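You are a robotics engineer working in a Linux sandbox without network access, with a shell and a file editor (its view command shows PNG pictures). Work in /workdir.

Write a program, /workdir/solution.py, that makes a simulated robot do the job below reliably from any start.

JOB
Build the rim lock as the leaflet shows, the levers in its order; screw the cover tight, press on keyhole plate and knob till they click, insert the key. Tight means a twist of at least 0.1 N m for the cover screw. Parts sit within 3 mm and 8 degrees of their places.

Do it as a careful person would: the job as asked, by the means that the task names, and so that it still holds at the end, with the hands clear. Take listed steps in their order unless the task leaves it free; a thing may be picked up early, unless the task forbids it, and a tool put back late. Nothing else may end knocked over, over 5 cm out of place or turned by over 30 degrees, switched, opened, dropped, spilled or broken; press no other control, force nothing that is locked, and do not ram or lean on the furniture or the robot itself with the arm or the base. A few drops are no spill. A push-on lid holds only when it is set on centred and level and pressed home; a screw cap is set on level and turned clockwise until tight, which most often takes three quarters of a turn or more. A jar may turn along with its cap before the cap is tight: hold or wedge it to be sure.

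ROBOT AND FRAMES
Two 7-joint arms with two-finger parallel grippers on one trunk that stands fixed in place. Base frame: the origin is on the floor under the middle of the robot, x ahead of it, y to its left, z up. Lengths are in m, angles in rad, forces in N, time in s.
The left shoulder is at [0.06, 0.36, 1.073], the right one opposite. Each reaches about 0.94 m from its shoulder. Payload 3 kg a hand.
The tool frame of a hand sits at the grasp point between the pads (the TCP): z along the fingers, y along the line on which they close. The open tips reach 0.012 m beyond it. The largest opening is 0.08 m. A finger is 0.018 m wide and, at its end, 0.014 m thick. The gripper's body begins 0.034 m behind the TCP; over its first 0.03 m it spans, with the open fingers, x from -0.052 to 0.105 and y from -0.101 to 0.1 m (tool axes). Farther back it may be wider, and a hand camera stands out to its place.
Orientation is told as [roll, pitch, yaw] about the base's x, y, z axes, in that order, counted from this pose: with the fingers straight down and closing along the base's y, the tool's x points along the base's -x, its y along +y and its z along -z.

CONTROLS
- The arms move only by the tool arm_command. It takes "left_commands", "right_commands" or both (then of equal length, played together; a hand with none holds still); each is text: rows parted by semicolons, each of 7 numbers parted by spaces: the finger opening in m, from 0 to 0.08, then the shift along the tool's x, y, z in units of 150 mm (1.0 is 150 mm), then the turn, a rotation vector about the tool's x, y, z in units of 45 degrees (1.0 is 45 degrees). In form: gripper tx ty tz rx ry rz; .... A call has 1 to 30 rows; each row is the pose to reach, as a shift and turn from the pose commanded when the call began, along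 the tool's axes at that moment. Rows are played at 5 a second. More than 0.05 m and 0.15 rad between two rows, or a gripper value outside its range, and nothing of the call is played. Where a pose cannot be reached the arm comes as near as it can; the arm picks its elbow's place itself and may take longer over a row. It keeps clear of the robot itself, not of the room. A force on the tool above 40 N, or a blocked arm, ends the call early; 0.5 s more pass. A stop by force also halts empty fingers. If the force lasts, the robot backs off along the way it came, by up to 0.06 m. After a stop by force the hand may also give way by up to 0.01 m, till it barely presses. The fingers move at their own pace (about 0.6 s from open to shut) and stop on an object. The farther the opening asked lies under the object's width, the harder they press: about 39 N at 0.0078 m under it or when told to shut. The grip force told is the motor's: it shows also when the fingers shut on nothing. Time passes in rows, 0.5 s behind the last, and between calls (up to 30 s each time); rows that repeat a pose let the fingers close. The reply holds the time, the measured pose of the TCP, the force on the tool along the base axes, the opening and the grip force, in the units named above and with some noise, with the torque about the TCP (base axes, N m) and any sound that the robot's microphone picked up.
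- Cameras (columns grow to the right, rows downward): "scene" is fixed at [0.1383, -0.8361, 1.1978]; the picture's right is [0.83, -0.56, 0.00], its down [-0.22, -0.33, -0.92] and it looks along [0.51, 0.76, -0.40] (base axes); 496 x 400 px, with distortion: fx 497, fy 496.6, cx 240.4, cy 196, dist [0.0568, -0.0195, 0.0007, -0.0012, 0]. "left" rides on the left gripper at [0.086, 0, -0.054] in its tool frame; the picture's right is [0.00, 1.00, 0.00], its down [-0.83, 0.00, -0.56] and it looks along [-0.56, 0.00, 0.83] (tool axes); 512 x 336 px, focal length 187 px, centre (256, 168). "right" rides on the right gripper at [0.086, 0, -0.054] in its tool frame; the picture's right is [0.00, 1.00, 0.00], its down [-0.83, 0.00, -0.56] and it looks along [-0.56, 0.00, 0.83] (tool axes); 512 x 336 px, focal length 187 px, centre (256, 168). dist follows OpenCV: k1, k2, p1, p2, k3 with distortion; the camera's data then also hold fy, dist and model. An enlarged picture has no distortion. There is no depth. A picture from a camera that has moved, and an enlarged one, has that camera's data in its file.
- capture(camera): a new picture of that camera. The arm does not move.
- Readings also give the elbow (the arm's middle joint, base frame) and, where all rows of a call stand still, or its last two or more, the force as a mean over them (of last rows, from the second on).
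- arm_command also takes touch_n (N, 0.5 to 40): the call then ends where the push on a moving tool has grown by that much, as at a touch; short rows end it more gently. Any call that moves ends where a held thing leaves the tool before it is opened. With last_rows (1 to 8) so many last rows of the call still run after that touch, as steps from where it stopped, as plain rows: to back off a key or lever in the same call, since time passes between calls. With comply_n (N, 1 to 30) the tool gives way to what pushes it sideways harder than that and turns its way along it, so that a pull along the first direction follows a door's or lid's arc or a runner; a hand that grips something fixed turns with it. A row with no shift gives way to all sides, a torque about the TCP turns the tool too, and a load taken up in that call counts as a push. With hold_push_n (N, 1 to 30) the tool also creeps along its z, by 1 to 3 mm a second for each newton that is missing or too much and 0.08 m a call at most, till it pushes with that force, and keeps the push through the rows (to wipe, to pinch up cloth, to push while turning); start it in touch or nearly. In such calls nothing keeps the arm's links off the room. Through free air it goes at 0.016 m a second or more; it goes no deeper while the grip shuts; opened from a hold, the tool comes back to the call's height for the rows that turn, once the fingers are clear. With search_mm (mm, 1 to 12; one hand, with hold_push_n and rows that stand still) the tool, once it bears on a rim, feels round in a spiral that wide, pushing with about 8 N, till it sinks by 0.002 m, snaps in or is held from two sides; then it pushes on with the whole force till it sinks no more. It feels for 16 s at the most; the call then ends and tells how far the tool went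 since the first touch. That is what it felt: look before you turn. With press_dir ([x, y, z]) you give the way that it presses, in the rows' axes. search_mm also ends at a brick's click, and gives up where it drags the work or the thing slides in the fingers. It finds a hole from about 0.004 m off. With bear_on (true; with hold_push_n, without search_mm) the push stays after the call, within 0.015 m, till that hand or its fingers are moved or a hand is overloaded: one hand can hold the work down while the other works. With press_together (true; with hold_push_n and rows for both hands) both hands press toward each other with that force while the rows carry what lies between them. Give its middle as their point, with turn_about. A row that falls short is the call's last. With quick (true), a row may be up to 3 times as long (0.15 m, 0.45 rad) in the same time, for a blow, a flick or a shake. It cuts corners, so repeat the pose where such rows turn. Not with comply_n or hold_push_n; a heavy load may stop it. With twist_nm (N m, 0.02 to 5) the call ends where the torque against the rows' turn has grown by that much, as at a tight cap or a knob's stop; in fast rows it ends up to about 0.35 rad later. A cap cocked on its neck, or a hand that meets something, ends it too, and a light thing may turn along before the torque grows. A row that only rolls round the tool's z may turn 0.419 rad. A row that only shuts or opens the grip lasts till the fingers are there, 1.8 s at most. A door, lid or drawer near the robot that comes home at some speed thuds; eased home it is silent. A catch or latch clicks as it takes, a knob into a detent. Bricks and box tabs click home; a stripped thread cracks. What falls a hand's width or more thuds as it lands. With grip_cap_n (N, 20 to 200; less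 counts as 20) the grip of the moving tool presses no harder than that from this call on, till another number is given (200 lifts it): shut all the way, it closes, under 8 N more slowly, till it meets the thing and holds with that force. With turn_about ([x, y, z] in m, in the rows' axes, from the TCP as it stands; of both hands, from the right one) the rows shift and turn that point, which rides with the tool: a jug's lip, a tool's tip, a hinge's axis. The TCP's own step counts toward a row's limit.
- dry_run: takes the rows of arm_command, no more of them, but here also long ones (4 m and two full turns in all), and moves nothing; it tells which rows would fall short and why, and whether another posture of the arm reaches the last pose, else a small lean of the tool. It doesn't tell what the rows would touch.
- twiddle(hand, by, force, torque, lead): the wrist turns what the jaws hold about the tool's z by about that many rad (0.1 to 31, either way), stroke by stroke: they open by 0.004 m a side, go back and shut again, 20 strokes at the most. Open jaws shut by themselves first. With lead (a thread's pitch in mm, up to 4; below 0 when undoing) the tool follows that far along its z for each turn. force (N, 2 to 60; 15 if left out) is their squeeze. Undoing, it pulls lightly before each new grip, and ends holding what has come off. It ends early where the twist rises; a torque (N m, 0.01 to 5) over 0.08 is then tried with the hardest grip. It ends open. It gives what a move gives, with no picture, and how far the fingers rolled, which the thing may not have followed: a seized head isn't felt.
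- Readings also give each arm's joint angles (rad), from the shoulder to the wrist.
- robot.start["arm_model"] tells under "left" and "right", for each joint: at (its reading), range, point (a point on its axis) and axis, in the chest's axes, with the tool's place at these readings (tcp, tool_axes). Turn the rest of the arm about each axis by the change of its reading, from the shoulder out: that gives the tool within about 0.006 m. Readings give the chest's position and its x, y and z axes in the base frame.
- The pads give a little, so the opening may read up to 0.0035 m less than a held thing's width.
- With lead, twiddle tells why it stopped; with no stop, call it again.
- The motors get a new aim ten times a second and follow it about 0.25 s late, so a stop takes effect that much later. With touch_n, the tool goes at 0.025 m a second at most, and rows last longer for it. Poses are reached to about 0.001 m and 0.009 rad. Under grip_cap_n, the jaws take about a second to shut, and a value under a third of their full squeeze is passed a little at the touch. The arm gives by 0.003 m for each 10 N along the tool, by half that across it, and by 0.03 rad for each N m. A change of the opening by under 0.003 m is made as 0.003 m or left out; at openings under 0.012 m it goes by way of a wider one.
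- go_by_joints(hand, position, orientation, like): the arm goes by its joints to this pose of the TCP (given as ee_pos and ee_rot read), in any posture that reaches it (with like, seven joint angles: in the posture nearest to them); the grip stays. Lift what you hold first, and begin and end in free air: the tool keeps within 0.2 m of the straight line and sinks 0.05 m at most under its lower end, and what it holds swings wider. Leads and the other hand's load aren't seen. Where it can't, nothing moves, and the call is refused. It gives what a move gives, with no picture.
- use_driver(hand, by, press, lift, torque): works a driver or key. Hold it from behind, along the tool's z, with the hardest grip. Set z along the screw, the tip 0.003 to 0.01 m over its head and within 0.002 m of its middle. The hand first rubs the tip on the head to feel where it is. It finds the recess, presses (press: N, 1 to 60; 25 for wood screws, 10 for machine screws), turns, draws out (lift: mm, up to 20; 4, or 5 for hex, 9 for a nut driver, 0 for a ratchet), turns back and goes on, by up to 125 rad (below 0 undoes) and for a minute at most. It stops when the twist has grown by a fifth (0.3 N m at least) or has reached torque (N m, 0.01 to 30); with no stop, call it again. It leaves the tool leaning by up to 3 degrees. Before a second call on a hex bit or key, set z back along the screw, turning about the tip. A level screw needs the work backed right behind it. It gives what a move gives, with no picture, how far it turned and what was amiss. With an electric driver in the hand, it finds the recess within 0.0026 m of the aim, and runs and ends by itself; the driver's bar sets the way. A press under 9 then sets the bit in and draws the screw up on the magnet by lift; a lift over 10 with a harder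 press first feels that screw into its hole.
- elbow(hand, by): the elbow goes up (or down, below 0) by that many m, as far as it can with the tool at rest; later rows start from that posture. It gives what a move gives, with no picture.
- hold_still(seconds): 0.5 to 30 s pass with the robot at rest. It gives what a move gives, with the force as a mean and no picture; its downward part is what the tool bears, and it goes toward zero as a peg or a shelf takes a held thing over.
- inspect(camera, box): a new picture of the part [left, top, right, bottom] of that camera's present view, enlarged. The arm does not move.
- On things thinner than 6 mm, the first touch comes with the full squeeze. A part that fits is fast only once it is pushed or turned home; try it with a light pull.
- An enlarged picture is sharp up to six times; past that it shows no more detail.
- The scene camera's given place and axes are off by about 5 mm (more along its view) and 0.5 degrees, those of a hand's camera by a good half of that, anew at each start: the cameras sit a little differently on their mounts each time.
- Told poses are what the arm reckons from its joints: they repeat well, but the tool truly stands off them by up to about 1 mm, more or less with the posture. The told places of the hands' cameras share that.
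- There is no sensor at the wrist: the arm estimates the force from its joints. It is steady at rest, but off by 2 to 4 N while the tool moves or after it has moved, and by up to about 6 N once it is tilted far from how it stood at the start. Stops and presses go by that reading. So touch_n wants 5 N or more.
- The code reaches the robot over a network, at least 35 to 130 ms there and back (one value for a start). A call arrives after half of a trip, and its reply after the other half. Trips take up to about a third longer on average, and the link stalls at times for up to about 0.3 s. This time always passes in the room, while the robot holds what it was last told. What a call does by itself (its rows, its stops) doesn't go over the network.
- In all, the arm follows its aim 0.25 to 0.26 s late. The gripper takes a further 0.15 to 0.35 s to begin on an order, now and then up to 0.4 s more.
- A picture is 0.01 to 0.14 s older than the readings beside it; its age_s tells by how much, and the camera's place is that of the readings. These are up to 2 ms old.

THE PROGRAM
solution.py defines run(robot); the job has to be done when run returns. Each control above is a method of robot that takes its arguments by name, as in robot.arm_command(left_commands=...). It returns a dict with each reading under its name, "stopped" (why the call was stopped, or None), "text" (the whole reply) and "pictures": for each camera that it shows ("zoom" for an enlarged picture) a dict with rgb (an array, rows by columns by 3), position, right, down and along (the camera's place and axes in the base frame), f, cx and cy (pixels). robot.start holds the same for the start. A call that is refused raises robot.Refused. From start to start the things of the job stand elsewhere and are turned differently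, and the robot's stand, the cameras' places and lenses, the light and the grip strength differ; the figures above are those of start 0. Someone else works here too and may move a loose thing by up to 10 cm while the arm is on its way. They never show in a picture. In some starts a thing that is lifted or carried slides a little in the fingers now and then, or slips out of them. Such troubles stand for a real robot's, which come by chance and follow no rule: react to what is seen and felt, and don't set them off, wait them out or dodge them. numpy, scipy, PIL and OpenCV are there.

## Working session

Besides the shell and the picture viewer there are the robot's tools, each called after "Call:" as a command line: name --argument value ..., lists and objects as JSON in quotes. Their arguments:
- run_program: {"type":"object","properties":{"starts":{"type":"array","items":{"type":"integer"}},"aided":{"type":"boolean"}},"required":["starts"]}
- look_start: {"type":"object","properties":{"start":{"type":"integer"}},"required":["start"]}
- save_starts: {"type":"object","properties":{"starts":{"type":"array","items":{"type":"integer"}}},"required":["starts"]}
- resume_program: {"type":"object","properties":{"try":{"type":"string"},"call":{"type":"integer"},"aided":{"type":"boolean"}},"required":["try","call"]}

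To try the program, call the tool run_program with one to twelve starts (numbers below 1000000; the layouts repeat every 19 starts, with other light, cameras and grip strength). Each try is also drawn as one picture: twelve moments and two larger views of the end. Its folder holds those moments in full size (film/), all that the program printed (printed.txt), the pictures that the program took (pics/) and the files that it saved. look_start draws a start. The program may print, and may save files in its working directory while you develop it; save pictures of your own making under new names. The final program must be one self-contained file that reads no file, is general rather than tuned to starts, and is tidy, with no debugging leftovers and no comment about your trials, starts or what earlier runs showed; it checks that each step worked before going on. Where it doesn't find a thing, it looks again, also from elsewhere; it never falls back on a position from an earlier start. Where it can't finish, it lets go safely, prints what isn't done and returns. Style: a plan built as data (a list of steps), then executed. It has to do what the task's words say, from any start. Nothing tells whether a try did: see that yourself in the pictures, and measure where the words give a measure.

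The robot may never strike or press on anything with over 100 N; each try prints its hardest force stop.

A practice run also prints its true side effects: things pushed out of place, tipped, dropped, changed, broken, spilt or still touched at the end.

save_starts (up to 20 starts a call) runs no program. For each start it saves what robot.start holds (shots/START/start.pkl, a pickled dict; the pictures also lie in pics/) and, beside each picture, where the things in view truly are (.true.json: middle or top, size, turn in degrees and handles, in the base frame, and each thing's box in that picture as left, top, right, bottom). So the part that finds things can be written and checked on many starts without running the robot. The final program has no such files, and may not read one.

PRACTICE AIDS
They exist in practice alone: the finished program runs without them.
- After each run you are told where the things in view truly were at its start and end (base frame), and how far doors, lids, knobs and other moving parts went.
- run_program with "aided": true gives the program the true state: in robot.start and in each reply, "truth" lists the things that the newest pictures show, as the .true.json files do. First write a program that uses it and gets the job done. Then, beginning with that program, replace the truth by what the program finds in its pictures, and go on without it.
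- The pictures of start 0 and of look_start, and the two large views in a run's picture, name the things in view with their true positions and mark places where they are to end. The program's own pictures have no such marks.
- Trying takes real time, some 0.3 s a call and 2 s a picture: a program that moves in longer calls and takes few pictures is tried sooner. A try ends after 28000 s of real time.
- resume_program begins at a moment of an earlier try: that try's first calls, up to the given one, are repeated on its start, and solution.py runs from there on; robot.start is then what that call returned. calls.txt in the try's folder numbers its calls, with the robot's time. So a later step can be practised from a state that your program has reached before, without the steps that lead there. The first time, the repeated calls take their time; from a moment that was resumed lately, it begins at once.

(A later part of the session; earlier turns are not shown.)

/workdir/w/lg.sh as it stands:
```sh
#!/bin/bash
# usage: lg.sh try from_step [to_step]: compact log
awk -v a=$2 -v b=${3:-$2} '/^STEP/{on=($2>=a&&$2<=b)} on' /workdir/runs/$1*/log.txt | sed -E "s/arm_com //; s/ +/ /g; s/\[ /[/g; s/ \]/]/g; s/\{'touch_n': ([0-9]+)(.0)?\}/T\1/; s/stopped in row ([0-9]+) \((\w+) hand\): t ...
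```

Call:
run_program --starts '[48,49,50,51,52,53,54,55,56,57,58,59]' --aided true

```text
start 48: the program ran to its end; ended at 1780 s after 1072 calls; force stops 1, the hardest at 40 N; side effects: none; picture: runs/038_start48/film.png
truly, at the start (base frame, m): rim lock case middle [0.813, -0.057, 0.758], turned -90.0 degrees; dead bolt middle [0.839, 0.141, 0.75], turned -93.0 degrees; red lever middle [0.69, 0.131, 0.757], turned -98.0 degrees; yellow lever middle [0.762, 0.227, 0.757], turned -98.0 degrees; green lever middle [0.633, 0.139, 0.757], turned -98.0 degrees; blue lever middle [0.704, 0.234, 0.757], turned -98.0 degrees; white lever middle [0.748, 0.124, 0.757], turned -98.0 degrees; bevelled latch middle [0.916, 0.245, 0.749], turned -66.0 degrees; brass follower middle [0.775, 0.375, 0.75], turned -105.0 degrees; latch spring middle [0.835, -0.247, 0.759], turned -88.0 degrees; copper link middle [0.792, -0.274, 0.758], turned -88.0 degrees; snib slide middle [0.836, -0.303, 0.758], turned -88.0 degrees; black lock cover middle [0.692, -0.464, 0.746], turned -117.0 degrees; square spindle middle [0.669, -0.242, 0.773], turned -88.0 degrees; brass rose middle [0.651, 0.241, 0.752], turned -98.0 degrees; long door key middle [0.673, -0.314, 0.786], turned -88.0 degrees
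truly, at the end (base frame, m): rim lock case middle [0.783, -0.083, 0.758], turned -90.0 degrees; dead bolt middle [0.769, -0.101, 0.756], turned -90.0 degrees; red lever middle [0.769, -0.089, 0.75], turned -90.0 degrees; yellow lever middle [0.769, -0.089, 0.753], turned -89.0 degrees; green lever middle [0.77, -0.088, 0.756], turned -89.0 degrees; blue lever middle [0.769, -0.088, 0.759], turned -89.0 degrees; white lever middle [0.769, -0.089, 0.762], turned -89.0 degrees; bevelled latch middle [0.808, -0.12, 0.755], turned -90.0 degrees; brass follower middle [0.816, -0.033, 0.756], turned -90.0 degrees; latch spring middle [0.805, -0.055, 0.75], turned 91.0 degrees; copper link middle [0.79, -0.274, 0.758], turned -88.0 degrees; snib slide middle [0.838, -0.109, 0.756], turned -90.0 degrees; black lock cover middle [0.783, -0.083, 0.773], turned -90.0 degrees; brass rose middle [0.821, -0.033, 0.773], turned 53.0 degrees; long door key middle [0.743, -0.094, 0.781], turned -89.0 degrees; cover screw middle [0.742, -0.022, 0.765], turned -70.0 degrees
fit the latch: the latch is not where it was
fit the link: no way to put the link in its place
fit the link: no way to put the link in its place
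fit the link: the case was not found
fit the link: the case was not found
fit the link: the case was not found
fit the link: the case was not found
fit the link: the case was not found
fit the link: the case was not found
FAILED 9
end 02:07 4030 s

start 49: the program ran to its end; ended at 1034 s after 633 calls; force stops 1, the hardest at 40 N; side effects: none; picture: runs/038_start49/film.png
truly, at the start (base frame, m): rim lock case middle [0.779, -0.077, 0.758], turned -82.0 degrees; dead bolt middle [0.813, 0.117, 0.75], turned -89.0 degrees; red lever middle [0.673, 0.162, 0.757], turned -93.0 degrees; yellow lever middle [0.736, 0.263, 0.757], turned -93.0 degrees; green lever middle [0.615, 0.165, 0.757], turned -93.0 degrees; blue lever middle [0.678, 0.266, 0.757], turned -93.0 degrees; white lever middle [0.731, 0.159, 0.757], turned -93.0 degrees; bevelled latch middle [0.834, 0.283, 0.749], turned -88.0 degrees; brass follower middle [0.83, 0.381, 0.75], turned -69.0 degrees; latch spring middle [0.857, -0.237, 0.759], turned -90.0 degrees; copper link middle [0.813, -0.263, 0.758], turned -90.0 degrees; snib slide middle [0.857, -0.293, 0.758], turned -90.0 degrees; black lock cover middle [0.727, -0.424, 0.746], turned -82.0 degrees; square spindle middle [0.69, -0.227, 0.773], turned -90.0 degrees; brass rose middle [0.624, 0.269, 0.752], turned -93.0 degrees; long door key middle [0.693, -0.3, 0.786], turned -90.0 degrees
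truly, at the end (base frame, m): rim lock case middle [0.742, -0.09, 0.758], turned -82.0 degrees; dead bolt middle [0.731, -0.11, 0.756], turned -82.0 degrees; red lever middle [0.708, -0.074, 0.749], turned -79.0 degrees; yellow lever middle [0.703, -0.086, 0.751], turned -79.0 degrees; green lever middle [0.615, 0.165, 0.757], turned -93.0 degrees; blue lever middle [0.678, 0.266, 0.757], turned -93.0 degrees; white lever middle [0.731, 0.159, 0.757], turned -93.0 degrees; bevelled latch middle [0.772, -0.124, 0.755], turned -82.0 degrees; brass follower middle [0.767, -0.037, 0.756], turned -82.0 degrees; latch spring middle [0.76, -0.06, 0.75], turned -82.0 degrees; copper link middle [0.76, -0.058, 0.756], turned -81.0 degrees; snib slide middle [0.8, -0.108, 0.756], turned -82.0 degrees; black lock cover middle [0.727, -0.424, 0.746], turned -82.0 degrees; square spindle middle [0.665, -0.231, 0.773], turned -90.0 degrees; brass rose middle [0.624, 0.269, 0.752], turned -93.0 degrees; long door key middle [0.667, -0.303, 0.786], turned -90.0 degrees
fit the follower: the follower is not where it was
fit the bolt: the bolt slipped out of the right hand
fit lever 1: the red lever slipped out of the right hand
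fit lever 1: the red lever does not show in its place
fit lever 1: no way to take the red lever to its place
fit lever 1: no way to take the red lever to its place
fit lever 1: no way to take the red lever to its place
fit lever 1: no way to take the red lever to its place
fit lever 1: no way to take the red lever to its place
fit lever 1: no way to take the red lever to its place
FAILED 10
fit lever 2: the yellow lever slipped out of the right hand
fit lever 2: the yellow lever does not show in its place
fit lever 2: no way to put the yellow lever in its place
fit lever 2: no way to take the yellow lever to its place
fit lever 2: no way to take the yellow lever to its place
fit lever 2: no way to take the yellow lever to its place
fit lever 2: the yellow lever was not found
fit lever 2: no way to take the yellow lever to its place
FAILED 11
end 01:29 1824 s

start 50: the program ran to its end; ended at 1549 s after 917 calls; force stops 2, the hardest at 40 N; side effects: none; picture: runs/038_start50/film.png
truly, at the start (base frame, m): rim lock case middle [0.774, -0.047, 0.758], turned -95.0 degrees; dead bolt middle [0.855, 0.147, 0.75], turned -105.0 degrees; red lever middle [0.671, 0.159, 0.757], turned -93.0 degrees; yellow lever middle [0.735, 0.26, 0.757], turned -93.0 degrees; green lever middle [0.613, 0.162, 0.757], turned -93.0 degrees; blue lever middle [0.677, 0.263, 0.757], turned -93.0 degrees; white lever middle [0.729, 0.156, 0.757], turned -93.0 degrees; bevelled latch middle [0.929, 0.278, 0.749], turned -109.0 degrees; brass follower middle [0.854, 0.26, 0.75], turned -57.0 degrees; latch spring middle [0.838, -0.236, 0.759], turned -92.0 degrees; copper link middle [0.793, -0.26, 0.758], turned -92.0 degrees; snib slide middle [0.836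, -0.292, 0.758], turned -92.0 degrees; black lock cover middle [0.718, -0.458, 0.746], turned -91.0 degrees; square spindle middle [0.673, -0.219, 0.773], turned -92.0 degrees; brass rose middle [0.623, 0.266, 0.752], turned -93.0 degrees; long door key middle [0.672, -0.291, 0.786], turned -92.0 degrees
truly, at the end (base frame, m): rim lock case middle [0.74, -0.062, 0.758], turned -95.0 degrees; dead bolt middle [0.724, -0.079, 0.756], turned -94.0 degrees; red lever middle [0.725, -0.066, 0.75], turned -95.0 degrees; yellow lever middle [0.725, -0.066, 0.753], turned -95.0 degrees; green lever middle [0.725, -0.066, 0.756], turned -95.0 degrees; blue lever middle [0.725, -0.066, 0.759], turned -95.0 degrees; white lever middle [0.725, -0.066, 0.762], turned -95.0 degrees; bevelled latch middle [0.761, -0.101, 0.755], turned -95.0 degrees; brass follower middle [0.776, -0.015, 0.756], turned -94.0 degrees; latch spring middle [0.764, -0.036, 0.75], turned -94.0 degrees; copper link middle [0.764, -0.035, 0.756], turned -93.0 degrees; snib slide middle [0.792, -0.092, 0.756], turned -95.0 degrees; black lock cover middle [0.739, -0.061, 0.773], turned -94.0 degrees; brass rose middle [0.782, -0.014, 0.773], turned 8.0 degrees; long door key middle [0.699, -0.068, 0.781], turned -94.0 degrees; cover screw middle [0.705, 0.003, 0.765], turned -58.0 degrees
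end 02:07 4006 s

start 51: the program ran to its end; ended at 1515 s after 923 calls; force stops 0; side effects: none; picture: runs/038_start51/film.png
truly, at the start (base frame, m): rim lock case middle [0.795, -0.056, 0.758], turned -81.0 degrees; dead bolt middle [0.872, 0.14, 0.75], turned -107.0 degrees; red lever middle [0.702, 0.152, 0.757], turned -78.0 degrees; yellow lever middle [0.736, 0.266, 0.757], turned -78.0 degrees; green lever middle [0.646, 0.14, 0.757], turned -78.0 degrees; blue lever middle [0.68, 0.254, 0.757], turned -78.0 degrees; white lever middle [0.759, 0.165, 0.757], turned -78.0 degrees; bevelled latch middle [0.873, 0.269, 0.749], turned -112.0 degrees; brass follower middle [0.793, 0.404, 0.75], turned -86.0 degrees; latch spring middle [0.871, -0.235, 0.759], turned -88.0 degrees; copper link middle [0.828, -0.263, 0.758], turned -88.0 degrees; snib slide middle [0.873, -0.291, 0.758], turned -88.0 degrees; black lock cover middle [0.838, -0.447, 0.746], turned -64.0 degrees; square spindle middle [0.705, -0.232, 0.773], turned -88.0 degrees; brass rose middle [0.627, 0.242, 0.752], turned -78.0 degrees; long door key middle [0.71, -0.304, 0.786], turned -88.0 degrees
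truly, at the end (base frame, m): rim lock case middle [0.754, -0.072, 0.758], turned -82.0 degrees; dead bolt middle [0.742, -0.092, 0.756], turned -82.0 degrees; red lever middle [0.74, -0.079, 0.75], turned -83.0 degrees; yellow lever middle [0.74, -0.079, 0.753], turned -82.0 degrees; green lever middle [0.741, -0.079, 0.756], turned -82.0 degrees; blue lever middle [0.74, -0.079, 0.759], turned -82.0 degrees; white lever middle [0.74, -0.079, 0.762], turned -82.0 degrees; bevelled latch middle [0.782, -0.107, 0.755], turned -82.0 degrees; brass follower middle [0.779, -0.018, 0.756], turned -82.0 degrees; latch spring middle [0.772, -0.042, 0.75], turned 98.0 degrees; copper link middle [0.772, -0.04, 0.756], turned -83.0 degrees; snib slide middle [0.811, -0.091, 0.756], turned -82.0 degrees; black lock cover middle [0.754, -0.072, 0.773], turned -82.0 degrees; brass rose middle [0.785, -0.017, 0.773], turned 4.0 degrees; long door key middle [0.716, -0.087, 0.781], turned -83.0 degrees; cover screw middle [0.706, -0.016, 0.765], turned -79.0 degrees
end 02:04 3927 s

start 52: the program ran to its end; ended at 1550 s after 902 calls; force stops 0; side effects: none; picture: runs/038_start52/film.png
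truly, at the start (base frame, m): rim lock case middle [0.808, -0.062, 0.758], turned -88.0 degrees; dead bolt middle [0.836, 0.154, 0.75], turned -66.0 degrees; red lever middle [0.664, 0.118, 0.757], turned -88.0 degrees; yellow lever middle [0.717, 0.224, 0.757], turned -88.0 degrees; green lever middle [0.606, 0.115, 0.757], turned -88.0 degrees; blue lever middle [0.659, 0.222, 0.757], turned -88.0 degrees; white lever middle [0.722, 0.12, 0.757], turned -88.0 degrees; bevelled latch middle [0.906, 0.244, 0.749], turned -89.0 degrees; brass follower middle [0.683, 0.378, 0.75], turned -82.0 degrees; latch spring middle [0.835, -0.223, 0.759], turned -89.0 degrees; copper link middle [0.791, -0.25, 0.758], turned -89.0 degrees; snib slide middle [0.836, -0.279, 0.758], turned -89.0 degrees; black lock cover middle [0.677, -0.433, 0.746], turned -112.0 degrees; square spindle middle [0.669, -0.216, 0.773], turned -89.0 degrees; brass rose middle [0.605, 0.22, 0.752], turned -88.0 degrees; long door key middle [0.672, -0.288, 0.786], turned -89.0 degrees
truly, at the end (base frame, m): rim lock case middle [0.767, -0.077, 0.758], turned -89.0 degrees; dead bolt middle [0.753, -0.096, 0.756], turned -89.0 degrees; red lever middle [0.753, -0.083, 0.75], turned -89.0 degrees; yellow lever middle [0.753, -0.083, 0.753], turned -88.0 degrees; green lever middle [0.752, -0.083, 0.756], turned -89.0 degrees; blue lever middle [0.753, -0.083, 0.759], turned -89.0 degrees; white lever middle [0.753, -0.083, 0.762], turned -89.0 degrees; bevelled latch middle [0.792, -0.115, 0.755], turned -89.0 degrees; brass follower middle [0.798, -0.027, 0.756], turned -89.0 degrees; latch spring middle [0.788, -0.049, 0.75], turned -89.0 degrees; copper link middle [0.788, -0.048, 0.756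], turned -89.0 degrees; snib slide middle [0.822, -0.102, 0.756], turned -89.0 degrees; black lock cover middle [0.766, -0.077, 0.773], turned -89.0 degrees; brass rose middle [0.804, -0.027, 0.773], turned -117.0 degrees; long door key middle [0.728, -0.088, 0.781], turned -89.0 degrees; cover screw middle [0.725, -0.016, 0.765], turned -71.0 degrees
fit the key: the right arm was stopped on its way
fit the knob: the knob did not go into its place
end 02:08 4111 s

start 53: the program ran to its end; ended at 1669 s after 1029 calls; force stops 2, the hardest at 40 N; side effects: none; picture: runs/038_start53/film.png
truly, at the start (base frame, m): rim lock case middle [0.791, -0.064, 0.758], turned -107.0 degrees; dead bolt middle [0.826, 0.148, 0.75], turned -84.0 degrees; red lever middle [0.676, 0.154, 0.757], turned -87.0 degrees; yellow lever middle [0.73, 0.261, 0.757], turned -87.0 degrees; green lever middle [0.619, 0.151, 0.757], turned -87.0 degrees; blue lever middle [0.672, 0.258, 0.757], turned -87.0 degrees; white lever middle [0.734, 0.157, 0.757], turned -87.0 degrees; bevelled latch middle [0.862, 0.279, 0.749], turned -81.0 degrees; brass follower middle [0.822, 0.371, 0.75], turned -129.0 degrees; latch spring middle [0.841, -0.249, 0.759], turned -90.0 degrees; copper link middle [0.797, -0.274, 0.758], turned -90.0 degrees; snib slide middle [0.841, -0.305, 0.758], turned -90.0 degrees; black lock cover middle [0.736, -0.46, 0.746], turned -92.0 degrees; square spindle middle [0.675, -0.238, 0.773], turned -90.0 degrees; brass rose middle [0.618, 0.255, 0.752], turned -87.0 degrees; long door key middle [0.677, -0.31, 0.786], turned -90.0 degrees
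truly, at the end (base frame, m): rim lock case middle [0.76, -0.076, 0.758], turned -107.0 degrees; dead bolt middle [0.741, -0.09, 0.756], turned -107.0 degrees; red lever middle [0.745, -0.077, 0.75], turned -106.0 degrees; yellow lever middle [0.744, -0.077, 0.753], turned -107.0 degrees; green lever middle [0.745, -0.077, 0.756], turned -107.0 degrees; blue lever middle [0.745, -0.077, 0.759], turned -107.0 degrees; white lever middle [0.745, -0.077, 0.762], turned -107.0 degrees; bevelled latch middle [0.773, -0.118, 0.755], turned -106.0 degrees; brass follower middle [0.806, -0.038, 0.756], turned -110.0 degrees; latch spring middle [0.789, -0.055, 0.75], turned -107.0 degrees; copper link middle [0.79, -0.054, 0.756], turned -107.0 degrees; snib slide middle [0.804, -0.117, 0.756], turned -107.0 degrees; black lock cover middle [0.76, -0.076, 0.773], turned -107.0 degrees; brass rose middle [0.812, -0.039, 0.773], turned 59.0 degrees; long door key middle [0.719, -0.074, 0.781], turned -108.0 degrees; cover screw middle [0.705, -0.114, 0.765], turned -97.0 degrees
tighten the first screw: the first screw is not tight yet
tighten the first screw: the first screw is not tight yet
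fit the knob: the knob slipped out of the right hand
end 02:15 4526 s

start 54: the program ran to its end; ended at 1531 s after 885 calls; force stops 2, the hardest at 40 N; side effects: none; picture: runs/038_start54/film.png
truly, at the start (base frame, m): rim lock case middle [0.761, -0.067, 0.758], turned -84.0 degrees; dead bolt middle [0.839, 0.143, 0.75], turned -67.0 degrees; red lever middle [0.664, 0.162, 0.757], turned -83.0 degrees; yellow lever middle [0.71, 0.272, 0.757], turned -83.0 degrees; green lever middle [0.606, 0.156, 0.757], turned -83.0 degrees; blue lever middle [0.652, 0.266, 0.757], turned -83.0 degrees; white lever middle [0.722, 0.169, 0.757], turned -83.0 degrees; bevelled latch middle [0.879, 0.292, 0.749], turned -71.0 degrees; brass follower middle [0.661, 0.379, 0.75], turned -80.0 degrees; latch spring middle [0.868, -0.239, 0.759], turned -90.0 degrees; copper link middle [0.824, -0.265, 0.758], turned -90.0 degrees; snib slide middle [0.868, -0.295, 0.758], turned -90.0 degrees; black lock cover middle [0.655, -0.455, 0.746], turned -59.0 degrees; square spindle middle [0.703, -0.227, 0.773], turned -90.0 degrees; brass rose middle [0.598, 0.259, 0.752], turned -83.0 degrees; long door key middle [0.704, -0.3, 0.786], turned -90.0 degrees
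truly, at the end (base frame, m): rim lock case middle [0.737, -0.074, 0.758], turned -84.0 degrees; dead bolt middle [0.725, -0.093, 0.756], turned -84.0 degrees; red lever middle [0.724, -0.08, 0.75], turned -83.0 degrees; yellow lever middle [0.723, -0.081, 0.753], turned -84.0 degrees; green lever middle [0.723, -0.081, 0.756], turned -84.0 degrees; blue lever middle [0.723, -0.08, 0.759], turned -84.0 degrees; white lever middle [0.723, -0.08, 0.762], turned -84.0 degrees; bevelled latch middle [0.765, -0.109, 0.755], turned -85.0 degrees; brass follower middle [0.764, -0.021, 0.756], turned -85.0 degrees; latch spring middle [0.756, -0.044, 0.75], turned -84.0 degrees; copper link middle [0.756, -0.043, 0.756], turned -83.0 degrees; snib slide middle [0.794, -0.094, 0.756], turned -84.0 degrees; black lock cover middle [0.736, -0.074, 0.773], turned -84.0 degrees; brass rose middle [0.769, -0.021, 0.773], turned -78.0 degrees; long door key middle [0.699, -0.088, 0.781], turned -85.0 degrees; cover screw middle [0.691, -0.016, 0.765], turned -70.0 degrees
fit lever 4: the blue lever slipped out of the left hand
end 02:06 3996 s

start 55: the program ran to its end; ended at 1646 s after 1005 calls; force stops 1, the hardest at 40 N; side effects: none; picture: runs/038_start55/film.png
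truly, at the start (base frame, m): rim lock case middle [0.77, -0.092, 0.758], turned -91.0 degrees; dead bolt middle [0.845, 0.121, 0.75], turned -55.0 degrees; red lever middle [0.678, 0.123, 0.757], turned -78.0 degrees; yellow lever middle [0.714, 0.236, 0.757], turned -78.0 degrees; green lever middle [0.621, 0.111, 0.757], turned -78.0 degrees; blue lever middle [0.657, 0.224, 0.757], turned -78.0 degrees; white lever middle [0.735, 0.134, 0.757], turned -78.0 degrees; bevelled latch middle [0.85, 0.248, 0.749], turned -83.0 degrees; brass follower middle [0.814, 0.337, 0.75], turned -110.0 degrees; copper link middle [0.819, -0.275, 0.758], turned -90.0 degrees; snib slide middle [0.863, -0.305, 0.758], turned -90.0 degrees; black lock cover middle [0.798, -0.466, 0.746], turned -60.0 degrees; square spindle middle [0.697, -0.239, 0.773], turned -90.0 degrees; brass rose middle [0.604, 0.214, 0.752], turned -78.0 degrees; long door key middle [0.699, -0.311, 0.786], turned -90.0 degrees; keyhole plate middle [0.765, -0.309, 0.759], turned -90.0 degrees
truly, at the end (base frame, m): rim lock case middle [0.75, -0.099, 0.758], turned -91.0 degrees; dead bolt middle [0.736, -0.117, 0.756], turned -91.0 degrees; red lever middle [0.736, -0.104, 0.75], turned -91.0 degrees; yellow lever middle [0.736, -0.104, 0.753], turned -91.0 degrees; green lever middle [0.737, -0.104, 0.756], turned -91.0 degrees; blue lever middle [0.737, -0.104, 0.759], turned -91.0 degrees; white lever middle [0.737, -0.104, 0.762], turned -91.0 degrees; bevelled latch middle [0.774, -0.137, 0.755], turned -92.0 degrees; brass follower middle [0.784, -0.05, 0.756], turned -90.0 degrees; latch spring middle [0.773, -0.072, 0.75], turned 89.0 degrees; copper link middle [0.774, -0.071, 0.756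], turned -90.0 degrees; snib slide middle [0.805, -0.126, 0.756], turned -91.0 degrees; black lock cover middle [0.75, -0.099, 0.773], turned -91.0 degrees; brass rose middle [0.789, -0.05, 0.773], turned 115.0 degrees; long door key middle [0.71, -0.109, 0.781], turned -91.0 degrees; cover screw middle [0.711, -0.036, 0.765], turned -75.0 degrees
fit the latch: the latch slipped out of the right hand
fit the latch: the latch does not show in its place
fit the bolt: the bolt met something as it was laid down
fit the bolt: the bolt met something as it was laid down
fit the bolt: the bolt is not where it was
fit lever 5: the white lever slipped out of the right hand
tighten the first screw: the first screw is not tight yet
end 02:09 4141 s

start 56: the program ran to its end; ended at 1713 s after 958 calls; force stops 2, the hardest at 40 N; side effects: none; picture: runs/038_start56/film.png
truly, at the start (base frame, m): rim lock case middle [0.796, -0.062, 0.758], turned -93.0 degrees; dead bolt middle [0.84, 0.128, 0.75], turned -75.0 degrees; red lever middle [0.669, 0.156, 0.757], turned -93.0 degrees; yellow lever middle [0.732, 0.257, 0.757], turned -93.0 degrees; green lever middle [0.611, 0.159, 0.757], turned -93.0 degrees; blue lever middle [0.674, 0.26, 0.757], turned -93.0 degrees; white lever middle [0.727, 0.154, 0.757], turned -93.0 degrees; bevelled latch middle [0.938, 0.28, 0.749], turned -110.0 degrees; brass follower middle [0.812, 0.372, 0.75], turned -70.0 degrees; latch spring middle [0.866, -0.249, 0.759], turned -90.0 degrees; copper link middle [0.822, -0.276, 0.758], turned -90.0 degrees; snib slide middle [0.867, -0.305, 0.758], turned -90.0 degrees; black lock cover middle [0.736, -0.449, 0.746], turned -51.0 degrees; square spindle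 middle [0.7, -0.24, 0.773], turned -90.0 degrees; brass rose middle [0.62, 0.263, 0.752], turned -93.0 degrees; long door key middle [0.703, -0.312, 0.786], turned -90.0 degrees
truly, at the end (base frame, m): rim lock case middle [0.759, -0.076, 0.758], turned -94.0 degrees; dead bolt middle [0.743, -0.093, 0.756], turned -94.0 degrees; red lever middle [0.744, -0.08, 0.75], turned -94.0 degrees; yellow lever middle [0.744, -0.08, 0.753], turned -95.0 degrees; green lever middle [0.745, -0.08, 0.756], turned -95.0 degrees; blue lever middle [0.745, -0.08, 0.759], turned -95.0 degrees; white lever middle [0.744, -0.08, 0.762], turned -95.0 degrees; bevelled latch middle [0.781, -0.115, 0.755], turned -95.0 degrees; brass follower middle [0.795, -0.028, 0.756], turned -93.0 degrees; latch spring middle [0.783, -0.049, 0.75], turned 86.0 degrees; copper link middle [0.784, -0.048, 0.756], turned -93.0 degrees; snib slide middle [0.812, -0.106, 0.756], turned -94.0 degrees; black lock cover middle [0.759, -0.076, 0.773], turned -94.0 degrees; brass rose middle [0.8, -0.029, 0.773], turned 10.0 degrees; long door key middle [0.72, -0.084, 0.781], turned -94.0 degrees; cover screw middle [0.723, -0.012, 0.765], turned -74.0 degrees
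tighten the first screw: the first screw is not tight yet
tighten the first screw: the first screw is not tight yet
tighten the first screw: the first screw is not tight yet
tighten the first screw: the first screw is not tight yet
end 02:15 4557 s

start 57: the program ran to its end; ended at 1277 s after 817 calls; force stops 0; side effects: none; picture: runs/038_start57/film.png
truly, at the start (base frame, m): rim lock case middle [0.783, -0.074, 0.758], turned -69.0 degrees; dead bolt middle [0.858, 0.135, 0.75], turned -96.0 degrees; red lever middle [0.678, 0.149, 0.757], turned -101.0 degrees; yellow lever middle [0.755, 0.239, 0.757], turned -101.0 degrees; green lever middle [0.621, 0.16, 0.757], turned -101.0 degrees; blue lever middle [0.698, 0.251, 0.757], turned -101.0 degrees; white lever middle [0.735, 0.137, 0.757], turned -101.0 degrees; bevelled latch middle [0.845, 0.304, 0.749], turned -95.0 degrees; brass follower middle [0.657, 0.389, 0.75], turned -71.0 degrees; latch spring middle [0.83, -0.258, 0.759], turned -92.0 degrees; copper link middle [0.785, -0.282, 0.758], turned -92.0 degrees; snib slide middle [0.828, -0.314, 0.758], turned -92.0 degrees; black lock cover middle [0.698, -0.454, 0.746], turned -82.0 degrees; square spindle middle [0.664, -0.242, 0.773], turned -92.0 degrees; brass rose middle [0.646, 0.261, 0.752], turned -101.0 degrees; long door key middle [0.664, -0.315, 0.786], turned -92.0 degrees
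truly, at the end (base frame, m): rim lock case middle [0.743, -0.088, 0.758], turned -69.0 degrees; dead bolt middle [0.736, -0.11, 0.756], turned -69.0 degrees; red lever middle [0.731, -0.098, 0.75], turned -70.0 degrees; yellow lever middle [0.753, 0.239, 0.757], turned -104.0 degrees; green lever middle [0.732, -0.098, 0.753], turned -70.0 degrees; blue lever middle [0.698, 0.251, 0.757], turned -101.0 degrees; white lever middle [0.731, 0.137, 0.757], turned -114.0 degrees; bevelled latch middle [0.779, -0.115, 0.755], turned -70.0 degrees; brass follower middle [0.756, -0.031, 0.756], turned -71.0 degrees; latch spring middle [0.754, -0.054, 0.75], turned -69.0 degrees; copper link middle [0.754, -0.053, 0.756], turned -68.0 degrees; snib slide middle [0.803, -0.094, 0.756], turned -69.0 degrees; black lock cover middle [0.698, -0.454, 0.746], turned -82.0 degrees; square spindle middle [0.664, -0.242, 0.773], turned -92.0 degrees; brass rose middle [0.646, 0.261, 0.752], turned -101.0 degrees; long door key middle [0.664, -0.315, 0.786], turned -92.0 degrees
fit the latch: the latch slipped out of the left hand
fit the bolt: the bolt slipped out of the left hand
fit the bolt: the fingers met something on their way to the bolt
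fit lever 2: the fingers did not shut on the yellow lever
fit lever 4: the fingers did not shut on the blue lever
fit lever 4: no way to take the blue lever to its place
fit lever 4: the blue lever was not found
fit lever 4: the blue lever was not found
fit lever 4: the blue lever was not found
fit lever 4: the blue lever was not found
fit lever 4: the blue lever was not found
fit lever 4: the blue lever was not found
FAILED 13
fit lever 5: the fingers did not shut on the white lever
fit lever 5: the fingers did not shut on the white lever
fit lever 5: the fingers did not shut on the white lever
fit lever 5: the fingers did not shut on the white lever
fit lever 5: the fingers did not shut on the white lever
fit lever 5: the fingers did not shut on the white lever
fit lever 5: the fingers did not shut on the white lever
fit lever 5: the fingers did not shut on the white lever
FAILED 14
end 01:36 2160 s

start 58: the program ran to its end; ended at 1670 s after 991 calls; force stops 1, the hardest at 40 N; side effects: none; picture: runs/038_start58/film.png
truly, at the start (base frame, m): rim lock case middle [0.776, -0.053, 0.758], turned -98.0 degrees; dead bolt middle [0.883, 0.146, 0.75], turned -90.0 degrees; red lever middle [0.692, 0.163, 0.757], turned -84.0 degrees; yellow lever middle [0.74, 0.272, 0.757], turned -84.0 degrees; green lever middle [0.635, 0.157, 0.757], turned -84.0 degrees; blue lever middle [0.682, 0.267, 0.757], turned -84.0 degrees; white lever middle [0.75, 0.169, 0.757], turned -84.0 degrees; bevelled latch middle [0.838, 0.286, 0.749], turned -107.0 degrees; brass follower middle [0.694, 0.355, 0.75], turned -78.0 degrees; latch spring middle [0.839, -0.237, 0.759], turned -88.0 degrees; copper link middle [0.796, -0.265, 0.758],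 turned -88.0 degrees; snib slide middle [0.841, -0.293, 0.758], turned -88.0 degrees; black lock cover middle [0.838, -0.444, 0.746], turned -75.0 degrees; square spindle middle [0.672, -0.234, 0.773], turned -88.0 degrees; brass rose middle [0.628, 0.261, 0.752], turned -84.0 degrees; long door key middle [0.677, -0.306, 0.786], turned -88.0 degrees
truly, at the end (base frame, m): rim lock case middle [0.747, -0.065, 0.758], turned -99.0 degrees; dead bolt middle [0.73, -0.08, 0.756], turned -99.0 degrees; red lever middle [0.733, -0.067, 0.75], turned -99.0 degrees; yellow lever middle [0.733, -0.068, 0.753], turned -97.0 degrees; green lever middle [0.733, -0.067, 0.756], turned -99.0 degrees; blue lever middle [0.733, -0.067, 0.759], turned -99.0 degrees; white lever middle [0.733, -0.068, 0.762], turned -99.0 degrees; bevelled latch middle [0.766, -0.105, 0.755], turned -99.0 degrees; brass follower middle [0.787, -0.02, 0.756], turned -99.0 degrees; latch spring middle [0.773, -0.04, 0.75], turned -99.0 degrees; copper link middle [0.774, -0.038, 0.756], turned -99.0 degrees; snib slide middle [0.797, -0.099, 0.756], turned -99.0 degrees; black lock cover middle [0.747, -0.064, 0.773], turned -99.0 degrees; brass rose middle [0.793, -0.02, 0.773], turned 57.0 degrees; long door key middle [0.708, -0.068, 0.781], turned -99.0 degrees; cover screw middle [0.699, -0.11, 0.765], turned -92.0 degrees
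fit lever 2: the yellow lever is not where it was
fit the spindle: the spindle did not go into its place
end 02:08 4173 s

start 59: the program ran to its end; ended at 1647 s after 945 calls; force stops 2, the hardest at 40 N; side effects: none; picture: runs/038_start59/film.png
truly, at the start (base frame, m): rim lock case middle [0.799, -0.084, 0.758], turned -80.0 degrees; dead bolt middle [0.84, 0.127, 0.75], turned -102.0 degrees; red lever middle [0.673, 0.142, 0.757], turned -101.0 degrees; yellow lever middle [0.75, 0.233, 0.757], turned -101.0 degrees; green lever middle [0.616, 0.154, 0.757], turned -101.0 degrees; blue lever middle [0.694, 0.244, 0.757], turned -101.0 degrees; white lever middle [0.73, 0.131, 0.757], turned -101.0 degrees; bevelled latch middle [0.916, 0.222, 0.749], turned -80.0 degrees; brass follower middle [0.809, 0.383, 0.75], turned -62.0 degrees; latch spring middle [0.862, -0.264, 0.759], turned -92.0 degrees; copper link middle [0.817, -0.288, 0.758], turned -92.0 degrees; snib slide middle [0.86, -0.32, 0.758], turned -92.0 degrees; black lock cover middle [0.691, -0.456, 0.746], turned -102.0 degrees; square spindle middle [0.696, -0.248, 0.773], turned -92.0 degrees; brass rose middle [0.641, 0.255, 0.752], turned -101.0 degrees; long door key middle [0.696, -0.32, 0.786], turned -92.0 degrees
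truly, at the end (base frame, m): rim lock case middle [0.753, -0.099, 0.758], turned -81.0 degrees; dead bolt middle [0.742, -0.119, 0.756], turned -81.0 degrees; red lever middle [0.74, -0.106, 0.75], turned -81.0 degrees; yellow lever middle [0.74, -0.106, 0.753], turned -81.0 degrees; green lever middle [0.74, -0.106, 0.756], turned -81.0 degrees; blue lever middle [0.74, -0.106, 0.759], turned -81.0 degrees; white lever middle [0.74, -0.106, 0.762], turned -81.0 degrees; bevelled latch middle [0.784, -0.132, 0.755], turned -81.0 degrees; brass follower middle [0.777, -0.044, 0.756], turned -82.0 degrees; latch spring middle [0.77, -0.068, 0.75], turned -81.0 degrees; copper link middle [0.771, -0.066, 0.756], turned -80.0 degrees; snib slide middle [0.811, -0.116, 0.756], turned -81.0 degrees; black lock cover middle [0.753, -0.099, 0.773], turned -81.0 degrees; brass rose middle [0.782, -0.043, 0.773], turned -60.0 degrees; long door key middle [0.716, -0.114, 0.78], turned -82.0 degrees; cover screw middle [0.704, -0.044, 0.765], turned -83.0 degrees
tighten the first screw: the first screw is not tight yet
tighten the first screw: the first screw is not tight yet
tighten the first screw: the first screw is not tight yet
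tighten the first screw: the first screw is not tight yet
end 02:11 4267 s
```

```bash
cd /workdir; ls runs | tail -12 | tr '\n' ' '; W=180 w/lg.sh 038_start57 11 11 | grep -v " spot " | head -60
```

```text
038_start48 038_start49 038_start50 038_start51 038_start52 038_start53 038_start54 038_start55 038_start56 038_start57 038_start58 038_start59 STEP 11 fit lever 2 real 1149 cpu 86 {'arm_command': 863, 'inspect': 165, 'capture': 16}
 #395 r r20 p=[590. -409.9 930.4] w=27.5 F=[-1.8 -1.5 -0.6] t=624 
 #396 r r4 p=[580.8 -431.4 930.9] w=27.5 F=[0.5 -0.9 2.3] t=626
 #397 l r16 p=[756. 246.6 853.9] w=80.1 F=[-0.5 1.5 -0.1] t=629
 #398 l r1 p=[756.1 246.6 854.] w=38.5 F=[-0.5 1.4 0.] t=631
 #399 l r12 T12 p=[756.8 246.3 802.4] w=38.5 F=[0.4 -1.4 0.] t=634 
 fit159 check lever p=[761.51 265.66 756.12] yaw -101.4 tilt 0.1 share 0.77 n 275 d0=[-0.03 0.91 0.08] [-0.03 0.08 0.05]
 #401 l r3 p=[757.4 245.9 786.4] w=38.5 F=[-2.4 -1.5 0.1] t=636 
 #402 l r10 T7 p=[757.7 245.5 770.8] w=38.5 F=[0.4 -1.1 -0.2] t=638 
 #403 l r1 p=[757.7 245.5 771.1] w=0.0 F=[-0.3 -0.5 0.5] t=639
 #404 l r1 p=[757.7 245.5 771.] w=38.1 F=[0. -0.6 -0.5] t=640
 #405 l r2 p=[757.8 245.6 802.8] w=38.1 F=[-0.2 1.4 -1.9] t=641 
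PRINT fit lever 2: the fingers did not shut on the yellow lever
 #406 l r20 p=[710.1 206.7 958.6] w=38.1 F=[0.5 0. -0.3] t=646 
 #407 l r8 p=[693.6 195.1 958.8] w=38.1 F=[0.3 -0.4 -1.] t=648
 #408 l r1 p=[693.6 195.1 958.8] w=79.6 F=[0.3 -0.4 -0.9] t=650
 #416 l r14 p=[687.9 270.9 958.7] w=79.6 F=[-1.4 -0.4 -0.5] t=654 
 fit160 fit_among tray p=[668.1 187.52 740.49] yaw 168.5 tilt 0.2 share 0.45 n 133 d0=[-0.75 0.29 -1.06] [0.05 -0.15 -0.06]
 fit161 fit_among tray p=[688.29 200.62 739.34] yaw 78.6 tilt 0.6 share 0.72 n 226 d0=[-0.49 0.38 -2.18] [-0.05 0.62 0.05]
 fit162 fit_among tray p=[688.29 200.62 739.34] yaw 78.6 tilt 0.6 share 0.73 n 227 d0=[-0.49 0.39 -2.18] [-0.05 0.62 0.05]
 fit163 fit_among tray p=[688.29 200.62 739.34] yaw 78.6 tilt 0.6 share 0.73 n 227 d0=[-0.49 0.39 -2.18] [-0.05 0.62 0.05]
 fit164 fit_among tray p=[688.29 200.62 739.34] yaw 78.6 tilt 0.6 share 0.73 n 228 d0=[0.11 0.67 -0.68] [-0.05 0.61 0.04]
 fit165 fit_among tray p=[702.3 180.81 742.95] yaw 168.5 tilt 1.6 share 0.43 n 149 d0=[-0.26 0.09 1.43] [-1.59 -0.17 -0.04]
 fit166 fit_among tray p=[693.21 222.78 739.66] yaw 78.8 tilt 0.4 share 0.59 n 188 d0=[-0.77 0.24 -0.35] [0.37 -0.22 0.24]
 fit167 fit_among tray p=[694.05 227.12 739.45] yaw 78.8 tilt 0.4 share 0.55 n 177 d0=[-0.78 0.29 -0.56] [0.16 -0.32 0.27]
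 fit168 fit_among tray p=[683.7 176.33 741.85] yaw 78.5 tilt 1.9 share 0.50 n 169 d0=[-0.51 0.35 1.82] [1.86 0.02 0.04]
 fit169 fit_among tray p=[649.51 210.65 742.05] yaw 0.1 tilt 2.5 share 0.29 n 80 d0=[-1.07 0.48 -0.96] [-0.65 -2.38 0.05]
 fit170 fit_among tray p=[701.53 197.2 738.9] yaw 78.0 tilt 0.9 share 0.33 n 105 d0=[-0.56 0.71 -1.14] [0.81 0.27 0.04]
 fit171 fit_among tray p=[703.48 275.33 740.22] yaw 78.5 tilt 0.7 share 0.39 n 138 d0=[1.14 0.87 0.17] [0.45 0.53 1.57]
 fit172 fit_among tray p=[688.28 200.61 739.33] yaw 78.6 tilt 0.6 share 0.73 n 229 d0=[0.15 -0.07 0.7] [-0.08 0.66 -0.07]
 fit173 fit_among tray p=[688.28 200.62 739.33] yaw 78.6 tilt 0.6 share 0.72 n 226 d0=[-0.44 -0. -0.83] [-0.13 0.64 0.32]
 fit174 fit_among tray p=[688.3 200.62 739.37] yaw 78.6 tilt 0.6 share 0.72 n 226 d0=[-0.97 0.6 -2.22] [0.01 0.61 -0.24]
 fit175 fit_among tray p=[692.77 222.86 739.53] yaw 78.5 tilt 0.3 share 0.58 n 185 d0=[-0.94 0.15 -0.62] [-0.34 0.1 0.33]
 fit176 fit_among tray p=[683.03 176.57 739.73] yaw 78.2 tilt 0.8 share 0.50 n 169 d0=[0.06 -0.26 -1.83] [-0.72 0.47 0.07]
 fit177 fit_among tray p=[694.35 228.99 741.67] yaw 78.5 tilt 1.8 share 0.50 n 160 d0=[0.21 0.13 0.12] [1.82 0.14 -0.37]
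 fit178 fit_among tray p=[702.5 180.77 742.54] yaw 168.6 tilt 1.3 share 0.42 n 148 d0=[-0.19 1.22 0.98] [-1.3 0.08 -0.37]
 fit179 fit_among tray p=[701.8 267.53 740.33] yaw 78.1 tilt 0.9 share 0.38 n 136 d0=[-0.02 -0. -1.26] [0.36 0.86 -0.06]
 fit180 fit_among tray p=[649.06 212.88 741.42] yaw 0.0 tilt 3.1 share 0.30 n 83 d0=[-1.26 0.09 -0.08] [-0.36 -3.09 0.06]
 fit181 fit_among tray p=[649.11 190.9 740.9] yaw -0.4 tilt 2.8 share 0.29 n 78 d0=[-1.21 -0.4 -0.67] [1.04 -2.58 -0.35]
 fit182 fit_among tray p=[675.56 136.89 740.41] yaw 77.9 tilt 1.3 share 0.34 n 98 d0=[0.34 -0.29 0.36] [0.51 1.12 0.46]
 fit183 fit_among tray p=[694.96 198.68 738.38] yaw 85.3 tilt 0.3 share 0.23 n 73 d0=[-0.8 -0.05 -0.12] [-0.14 -0.27 -0.58]
 fit184 fit_among tray p=[688.28 200.62 739.33] yaw 78.6 tilt 0.6 share 0.71 n 223 d0=[0.01 0. 0.] [0. 0.01 0.]
 fit185 fit_among tray p=[688.28 200.62 739.33] yaw 78.6 tilt 0.6 share 0.71 n 223 d0=[0. 0.01 -0.01] [-0.01 0.01 0.]
 fit186 fit_among tray p=[688.28 200.62 739.33] yaw 78.6 tilt 0.6 share 0.71 n 223 d0=[0. 0. -0.02] [-0.01 0.01 0.]
 fit187 fit_among tray p=[688.28 200.62 739.33] yaw 78.6 tilt 0.6 share 0.71 n 223 d0=[0. 0. -0.02] [-0.01 0.01 0.]
 fit188 fit_among lever p=[703.48 277.08 756.21] yaw -100.8 tilt 0.7 share 0.63 n 94 d0=[-0.72 0.26 -1.8] [0.61 -0.32 0.18]
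 fit189 fit_among lever p=[760.11 265.74 756.11] yaw -104.5 tilt 1.1 share 0.72 n 563 d0=[-0.1 0.1 -0.41] [1.06 0.24 -0.06]
 fit190 fit_among lever p=[760.12 265.74 756.11] yaw -104.5 tilt 1.1 share 0.72 n 563 d0=[-0.1 0.08 -0.41] [1.06 0.24 0.05]
 fit191 fit_among lever p=[760.12 265.74 756.11] yaw -104.5 tilt 1.1 share 0.72 n 563 d0=[-0.09 0.03 -0.41] [1.05 0.24 0.16]
 fit192 fit_among lever p=[740.45 163.51 754.61] yaw -100.8 tilt 0.8 share 0.59 n 67 d0=[0.07 0.87 -1.89] [0.07 -0.81 0.05]
 fit193 fit_among lever p=[740.42 163.52 754.69] yaw -100.8 tilt 0.8 share 0.60 n 66 d0=[0.05 0.79 -1.81] [0.09 -0.78 0.14]
 fit194 fit_among lever p=[703.63 277.26 755.97] yaw -101.1 tilt 0.4 share 0.62 n 161 d0=[-0.18 -0.69 0.97] [0.43 0.02 1.21]
 fit195 fit_among lever p=[626.62 186.67 755.44] yaw -101.6 tilt 1.8 share 0.79 n 82 d0=[-1.08 0.66 0.44] [1.06 -1.48 -0.]
 fit196 fit_among lever p=[760.14 265.73 756.08] yaw -104.5 tilt 1.1 share 0.72 n 564 d0=[-0.37 -0.81 1.08] [1.07 0.24 1.07]
 fit197 fit_among lever p=[740.39 163.54 754.99] yaw -100.8 tilt 0.4 share 0.62 n 69 d0=[-0.58 0.76 -0.01] [-0.15 -0.41 0.31]
 fit198 fit_among lever p=[708.19 285.2 737.] yaw -100.7 tilt 0.0 share 0.00 n 0 d0=[-0. 0. 0.] [-0. 0. -0.]
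 fit199 fit_among lever p=[760.11 265.74 756.1] yaw -104.5 tilt 1.1 share 0.72 n 563 d0=[-0.31 0.19 1.1] [1.09 0.29 -1.42]
 fit200 fit_among lever p=[626.53 186.79 757.59] yaw -101.5 tilt 2.2 share 0.76 n 96 d0=[-0.41 -0.46 2.58] [2.13 0.33 0.33]
 fit201 fit_among lever p=[740.41 163.53 754.9] yaw -100.8 tilt 0.5 share 0.62 n 68 d0=[-0.13 0.2 -0.11] [-0.05 -0.45 0.17]
 fit202 fit_among lever p=[740.57 163.55 756.77] yaw -101.1 tilt 1.8 share 0.77 n 58 d0=[-0.19 0.28 1.77] [-1. 1.54 0.07]
```

```bash
cd /workdir && W=180 w/lg.sh 038_start49 10 10 | grep -v " spot " | head -70
```

```text
STEP 10 fit lever 1 real 1047 cpu 85 {'arm_command': 793, 'inspect': 133, 'capture': 9}
 #339 r r20 p=[580.7 -429.4 929.9] w=13.6 F=[-0.2 0.8 0.1] t=571 
 #340 r r3 p=[580.9 -429.2 929.9] w=13.6 F=[-0.3 0.4 0.2] t=572
 #341 l r15 p=[673.3 167.7 850.6] w=80.0 F=[1. 0.7 1.] t=576 
 #342 l r1 p=[673.3 167.7 850.6] w=37.6 F=[1. 0.7 1.] t=577
 #343 l r12 T12 p=[673.5 167.7 799.4] w=37.6 F=[0.9 -0.1 0.3] t=580 
 fit115 check lever p=[673.49 191.51 756.04] yaw -93.1 tilt 0.1 share 0.80 n 294 d0=[-2.53 -1.81 0.02] [-0.01 0.06 0.39]
 #345 l r3 p=[672.3 170.5 783.7] w=37.6 F=[0.6 1.1 -0.1] t=582 
 #346 l r10 T7 p=[672.6 169.8 768.] w=37.6 F=[1.3 -0.6 1.2] t=584 
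 #347 l r1 p=[672.6 169.8 768.1] w=24.8 F=[0.6 -0.5 1.4] t=585
 TRUE red lever [679. 58. 766.] -165.0 1
 #348 l r16 p=[686.6 60.2 776.9] w=24.8 F=[0. 0.2 1.1] t=589
 TRUE red lever [680. 58. 748.] -165.0 1
 #349 l r5 T12 p=[686.9 60.1 758.7] w=24.8 F=[-1.5 1.3 1.9] t=591 
 TRUE red lever [680. 58. 742.] -165.0 0
 #350 l r6 T7 p=[687.5 59.7 752.4] w=24.8 F=[2.1 -0.1 3.] t=592 
 #351 l r1 p=[687.5 59.7 752.4] w=24.8 F=[1.2 0.5 3.2] t=593 
 #352 l r1 p=[688.1 59.4 752.3] w=33.2 F=[2.2 0.1 2.5] t=595
 #353 l r5 p=[688. 59.4 781.6] w=32.8 F=[1.5 -0.5 -1.] t=596 
 #354 l r20 p=[620.1 290. 931.5] w=32.8 F=[1. 0.3 0.9] t=601 
 #355 l r12 p=[579.9 427.9 930.7] w=32.8 F=[1.1 -1. 0.3] t=604
 #356 r r20 p=[686.7 62.7 850.1] w=13.6 F=[0.4 0.2 -1.3] t=608 
 #357 r r1 p=[686.9 62.6 850.6] w=32.8 F=[0.7 0.1 -1.4] t=610
 #358 r r15 T12 p=[687. 62.4 782.5] w=32.8 F=[-1.4 -0.7 -1.2] t=613 
 fit116 check lever p=[707.28 63.98 740.35] yaw -165.3 tilt 0.1 share 0.83 n 292 d0=[-0.38 3.22 0.35] [0.01 0.05 -0.35]
 #360 r r3 p=[687.6 59.5 767.2] w=32.8 F=[-1. -0.2 -1.] t=614 
 #361 r r10 T7 p=[687.9 59.7 752.3] w=32.8 F=[0.1 -0.1 1.5] t=617 
 #362 r r1 p=[688. 59.9 752.3] w=24.8 F=[0.3 0.4 2.5] t=618
 TRUE red lever [708. -74. 749.] -78.0 8
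 #363 r r18 p=[727.1 -91. 794.2] w=0.0 F=[-1.9 1.4 -1.5] t=622 stopped in row 16 (right hand): the held thing left the tool; the commanded pose is now the measured one
PRINT fit lever 1: the red lever slipped out of the right hand
 #364 l r18 p=[570.3 111.1 849.5] w=32.8 F=[1.3 0. 0.6] t=626 
 #365 l r1 p=[570.1 110.7 849.5] w=79.6 F=[1. 0.8 0.4] t=628
 fit117 view_lock case p=[741.03 -91.58 743.34] yaw -81.8 tilt 0.1 share 0.77 n 608 d0=[-0.14 0.08 0.31] [-0.1 0.11 -0.04]
 fit118 view_lock case p=[741.05 -90.28 742.77] yaw -81.7 tilt 0.1 share 0.82 n 1010 d0=[-1.28 0.2 -0.58] [-0.02 -0.21 0.06]
 fit119 sits lever p=[720.14 -73.01 749.06] yaw -82.1 tilt 0.2 share 0.32 n 161 d0=[0.63 -4.02 -0.29] [-0.14 0.12 -0.29]
PRINT fit lever 1: the red lever does not show in its place
 #370 l r17 p=[579.9 428. 930.4] w=79.6 F=[-0.3 0.7 0.7] t=634
 #371 r r20 p=[660.3 -67. 975.2] w=0.0 F=[-0.9 -0.3 -0.8] t=638 
 #372 r r7 p=[641. -60. 975.1] w=0.0 F=[0.2 -0.6 -1.1] t=640
 #373 r r1 p=[641. -59.9 975.1] w=80.0 F=[0.2 -0.6 -1.1] t=642
 #381 r r14 p=[651.8 -154.8 975.4] w=80.0 F=[-1.9 0.8 -1.7] t=646
 fit120 fit_among lever p=[702.34 -48.64 748.92] yaw -78.2 tilt 2.8 share 0.63 n 475 d0=[-0.09 -0.49 -0.09] [2.79 -0.34 0.33]
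 fit121 fit_among lever p=[702.34 -48.64 748.92] yaw -78.2 tilt 2.8 share 0.63 n 473 d0=[-0.22 -0.39 -0.09] [2.8 -0.35 0.19]
 fit122 fit_among lever p=[708.74 -50.28 737.] yaw -79.6 tilt 0.0 share 0.00 n 0 d0=[0. -0. 0.] [0. -0. 0.]
 fit123 fit_among lever p=[702.36 -48.64 748.9] yaw -78.3 tilt 2.8 share 0.63 n 474 d0=[0.27 -0.1 -0.1] [2.81 -0.36 0.86]
 fit124 fit_among lever p=[706.37 -79.35 748.47] yaw 100.9 tilt 1.7 share 0.41 n 206 d0=[-0.42 -0.2 0.97] [-1.48 -0.86 2.35]
 fit125 fit_among lever p=[703.14 -52.19 737.] yaw -73.1 tilt 0.0 share 0.00 n 0 d0=[0. 0. 0.] [-0. -0. -0.]
 fit126 fit_among lever p=[701.38 -48.83 749.08] yaw -77.1 tilt 3.1 share 0.62 n 457 d0=[0.15 5.33 0.08] [3.13 -0.32 -5.83]
 fit127 fit_among lever p=[702.11 -48.66 748.95] yaw -77.9 tilt 3.1 share 0.65 n 485 d0=[1.12 0.7 2.95] [3.07 -0.21 -1.88]
 fit128 fit_among lever p=[712.52 -80.72 737.] yaw 98.4 tilt 0.0 share 0.00 n 0 d0=[0. -0. 0.] [0. 0. 0.]
 fit129 fit_among lever p=[706.35 -79.4 748.69] yaw 101.6 tilt 1.5 share 0.43 n 214 d0=[-0.02 0.64 -0.31] [-1.4 -0.49 0.7]
 fit130 fit_among lever p=[709.97 -134.14 750.92] yaw 90.1 tilt 0.4 share 0.28 n 184 d0=[0.81 -1.8 -2.58] [-0.26 -0.27 -0.02]
 fit131 fit_among lever p=[708.34 -41.76 737.] yaw -82.0 tilt 0.0 share 0.00 n 0 d0=[0. 0. 0.] [-0. 0. 0.]
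 fit132 fit_among lever p=[702.29 -48.65 748.95] yaw -78.2 tilt 2.9 share 0.63 n 469 d0=[-0.15 0.11 -0.05] [2.83 -0.31 -0.27]
 fit133 fit_among lever p=[702.29 -48.65 748.94] yaw -78.2 tilt 2.9 share 0.63 n 469 d0=[-0.15 0.08 -0.06] [2.83 -0.31 -0.21]
 fit134 fit_among lever p=[705.78 -43.35 737.01] yaw -76.9 tilt 0.0 share 0.00 n 0 d0=[0. 0. 0.] [-0. -0. 0.]
 fit135 fit_among lever p=[702.41 -48.63 748.84] yaw -78.2 tilt 2.8 share 0.63 n 473 d0=[-1.05 -0.99 2.83] [2.8 -0.27 0.29]
 fit136 fit_among lever p=[748.23 -152.06 766.03] yaw -170.7 tilt 2.8 share 0.30 n 177 d0=[0.19 -0.26 2.02] [-1. 2.59 0.58]
 fit137 fit_among lever p=[701.53 -48.79 749.06] yaw -77.5 tilt 3.5 share 0.65 n 484 d0=[1.42 2.98 -2.95] [3.43 -0.49 -0.84]
 fit138 fit_among lever p=[701.34 -153.71 779.61] yaw 94.8 tilt 0.7 share 0.24 n 191 d0=[-0.58 0.34 0.61] [0.43 0.57 -0.26]
 fit139 fit_among lever p=[760.38 -89.77 748.66] yaw -171.8 tilt 0.8 share 0.33 n 209 d0=[-1.23 -0.82 -1.84] [-0.06 -0.84 1.47]
 fit140 fit_among lever p=[707.08 -42.88 737.] yaw -65.2 tilt 0.0 share 0.00 n 0 d0=[0. -0. 0.] [0. -0. -0.]
 fit141 fit_among lever p=[716.77 -131. 737.] yaw 98.2 tilt 0.0 share 0.00 n 0 d0=[0. 0. 0.] [-0. 0. -0.]
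 fit142 fit_among lever p=[713.33 -134.58 748.87] yaw 93.7 tilt 1.2 share 0.31 n 219 d0=[0.72 1.65 1.37] [-0.91 -0.79 -0.84]
 fit143 fit_among lever p=[706.99 -149.03 764.56] yaw 98.0 tilt 0.1 share 0.20 n 101 d0=[-1.06 0.03 -0.94] [-0.07 0.05 0.51]
 fit144 fit_among lever p=[719.7 -68.53 748.45] yaw -82.0 tilt 2.0 share 0.25 n 179 d0=[-0.48 -1.27 2.09] [-2.09 0.22 -0.19]
 fit145 fit_among lever p=[702.38 -48.56 749.1] yaw -78.0 tilt 13.8 share 0.80 n 498 d0=[0.08 -0. -1.48] [-2.24 -2.57 -0.45]
 fit146 fit_among lever p=[702.26 -48.61 749.05] yaw -78.1 tilt 10.7 share 0.78 n 533 d0=[0.2 0.41 -2.27] [0.09 -3.68 -0.51]
 fit147 fit_among lever p=[702.4 -48.56 749.04] yaw -78.1 tilt 13.6 share 0.80 n 499 d0=[0.07 -0.23 -1.49] [-2.19 -2.54 -0.15]
```

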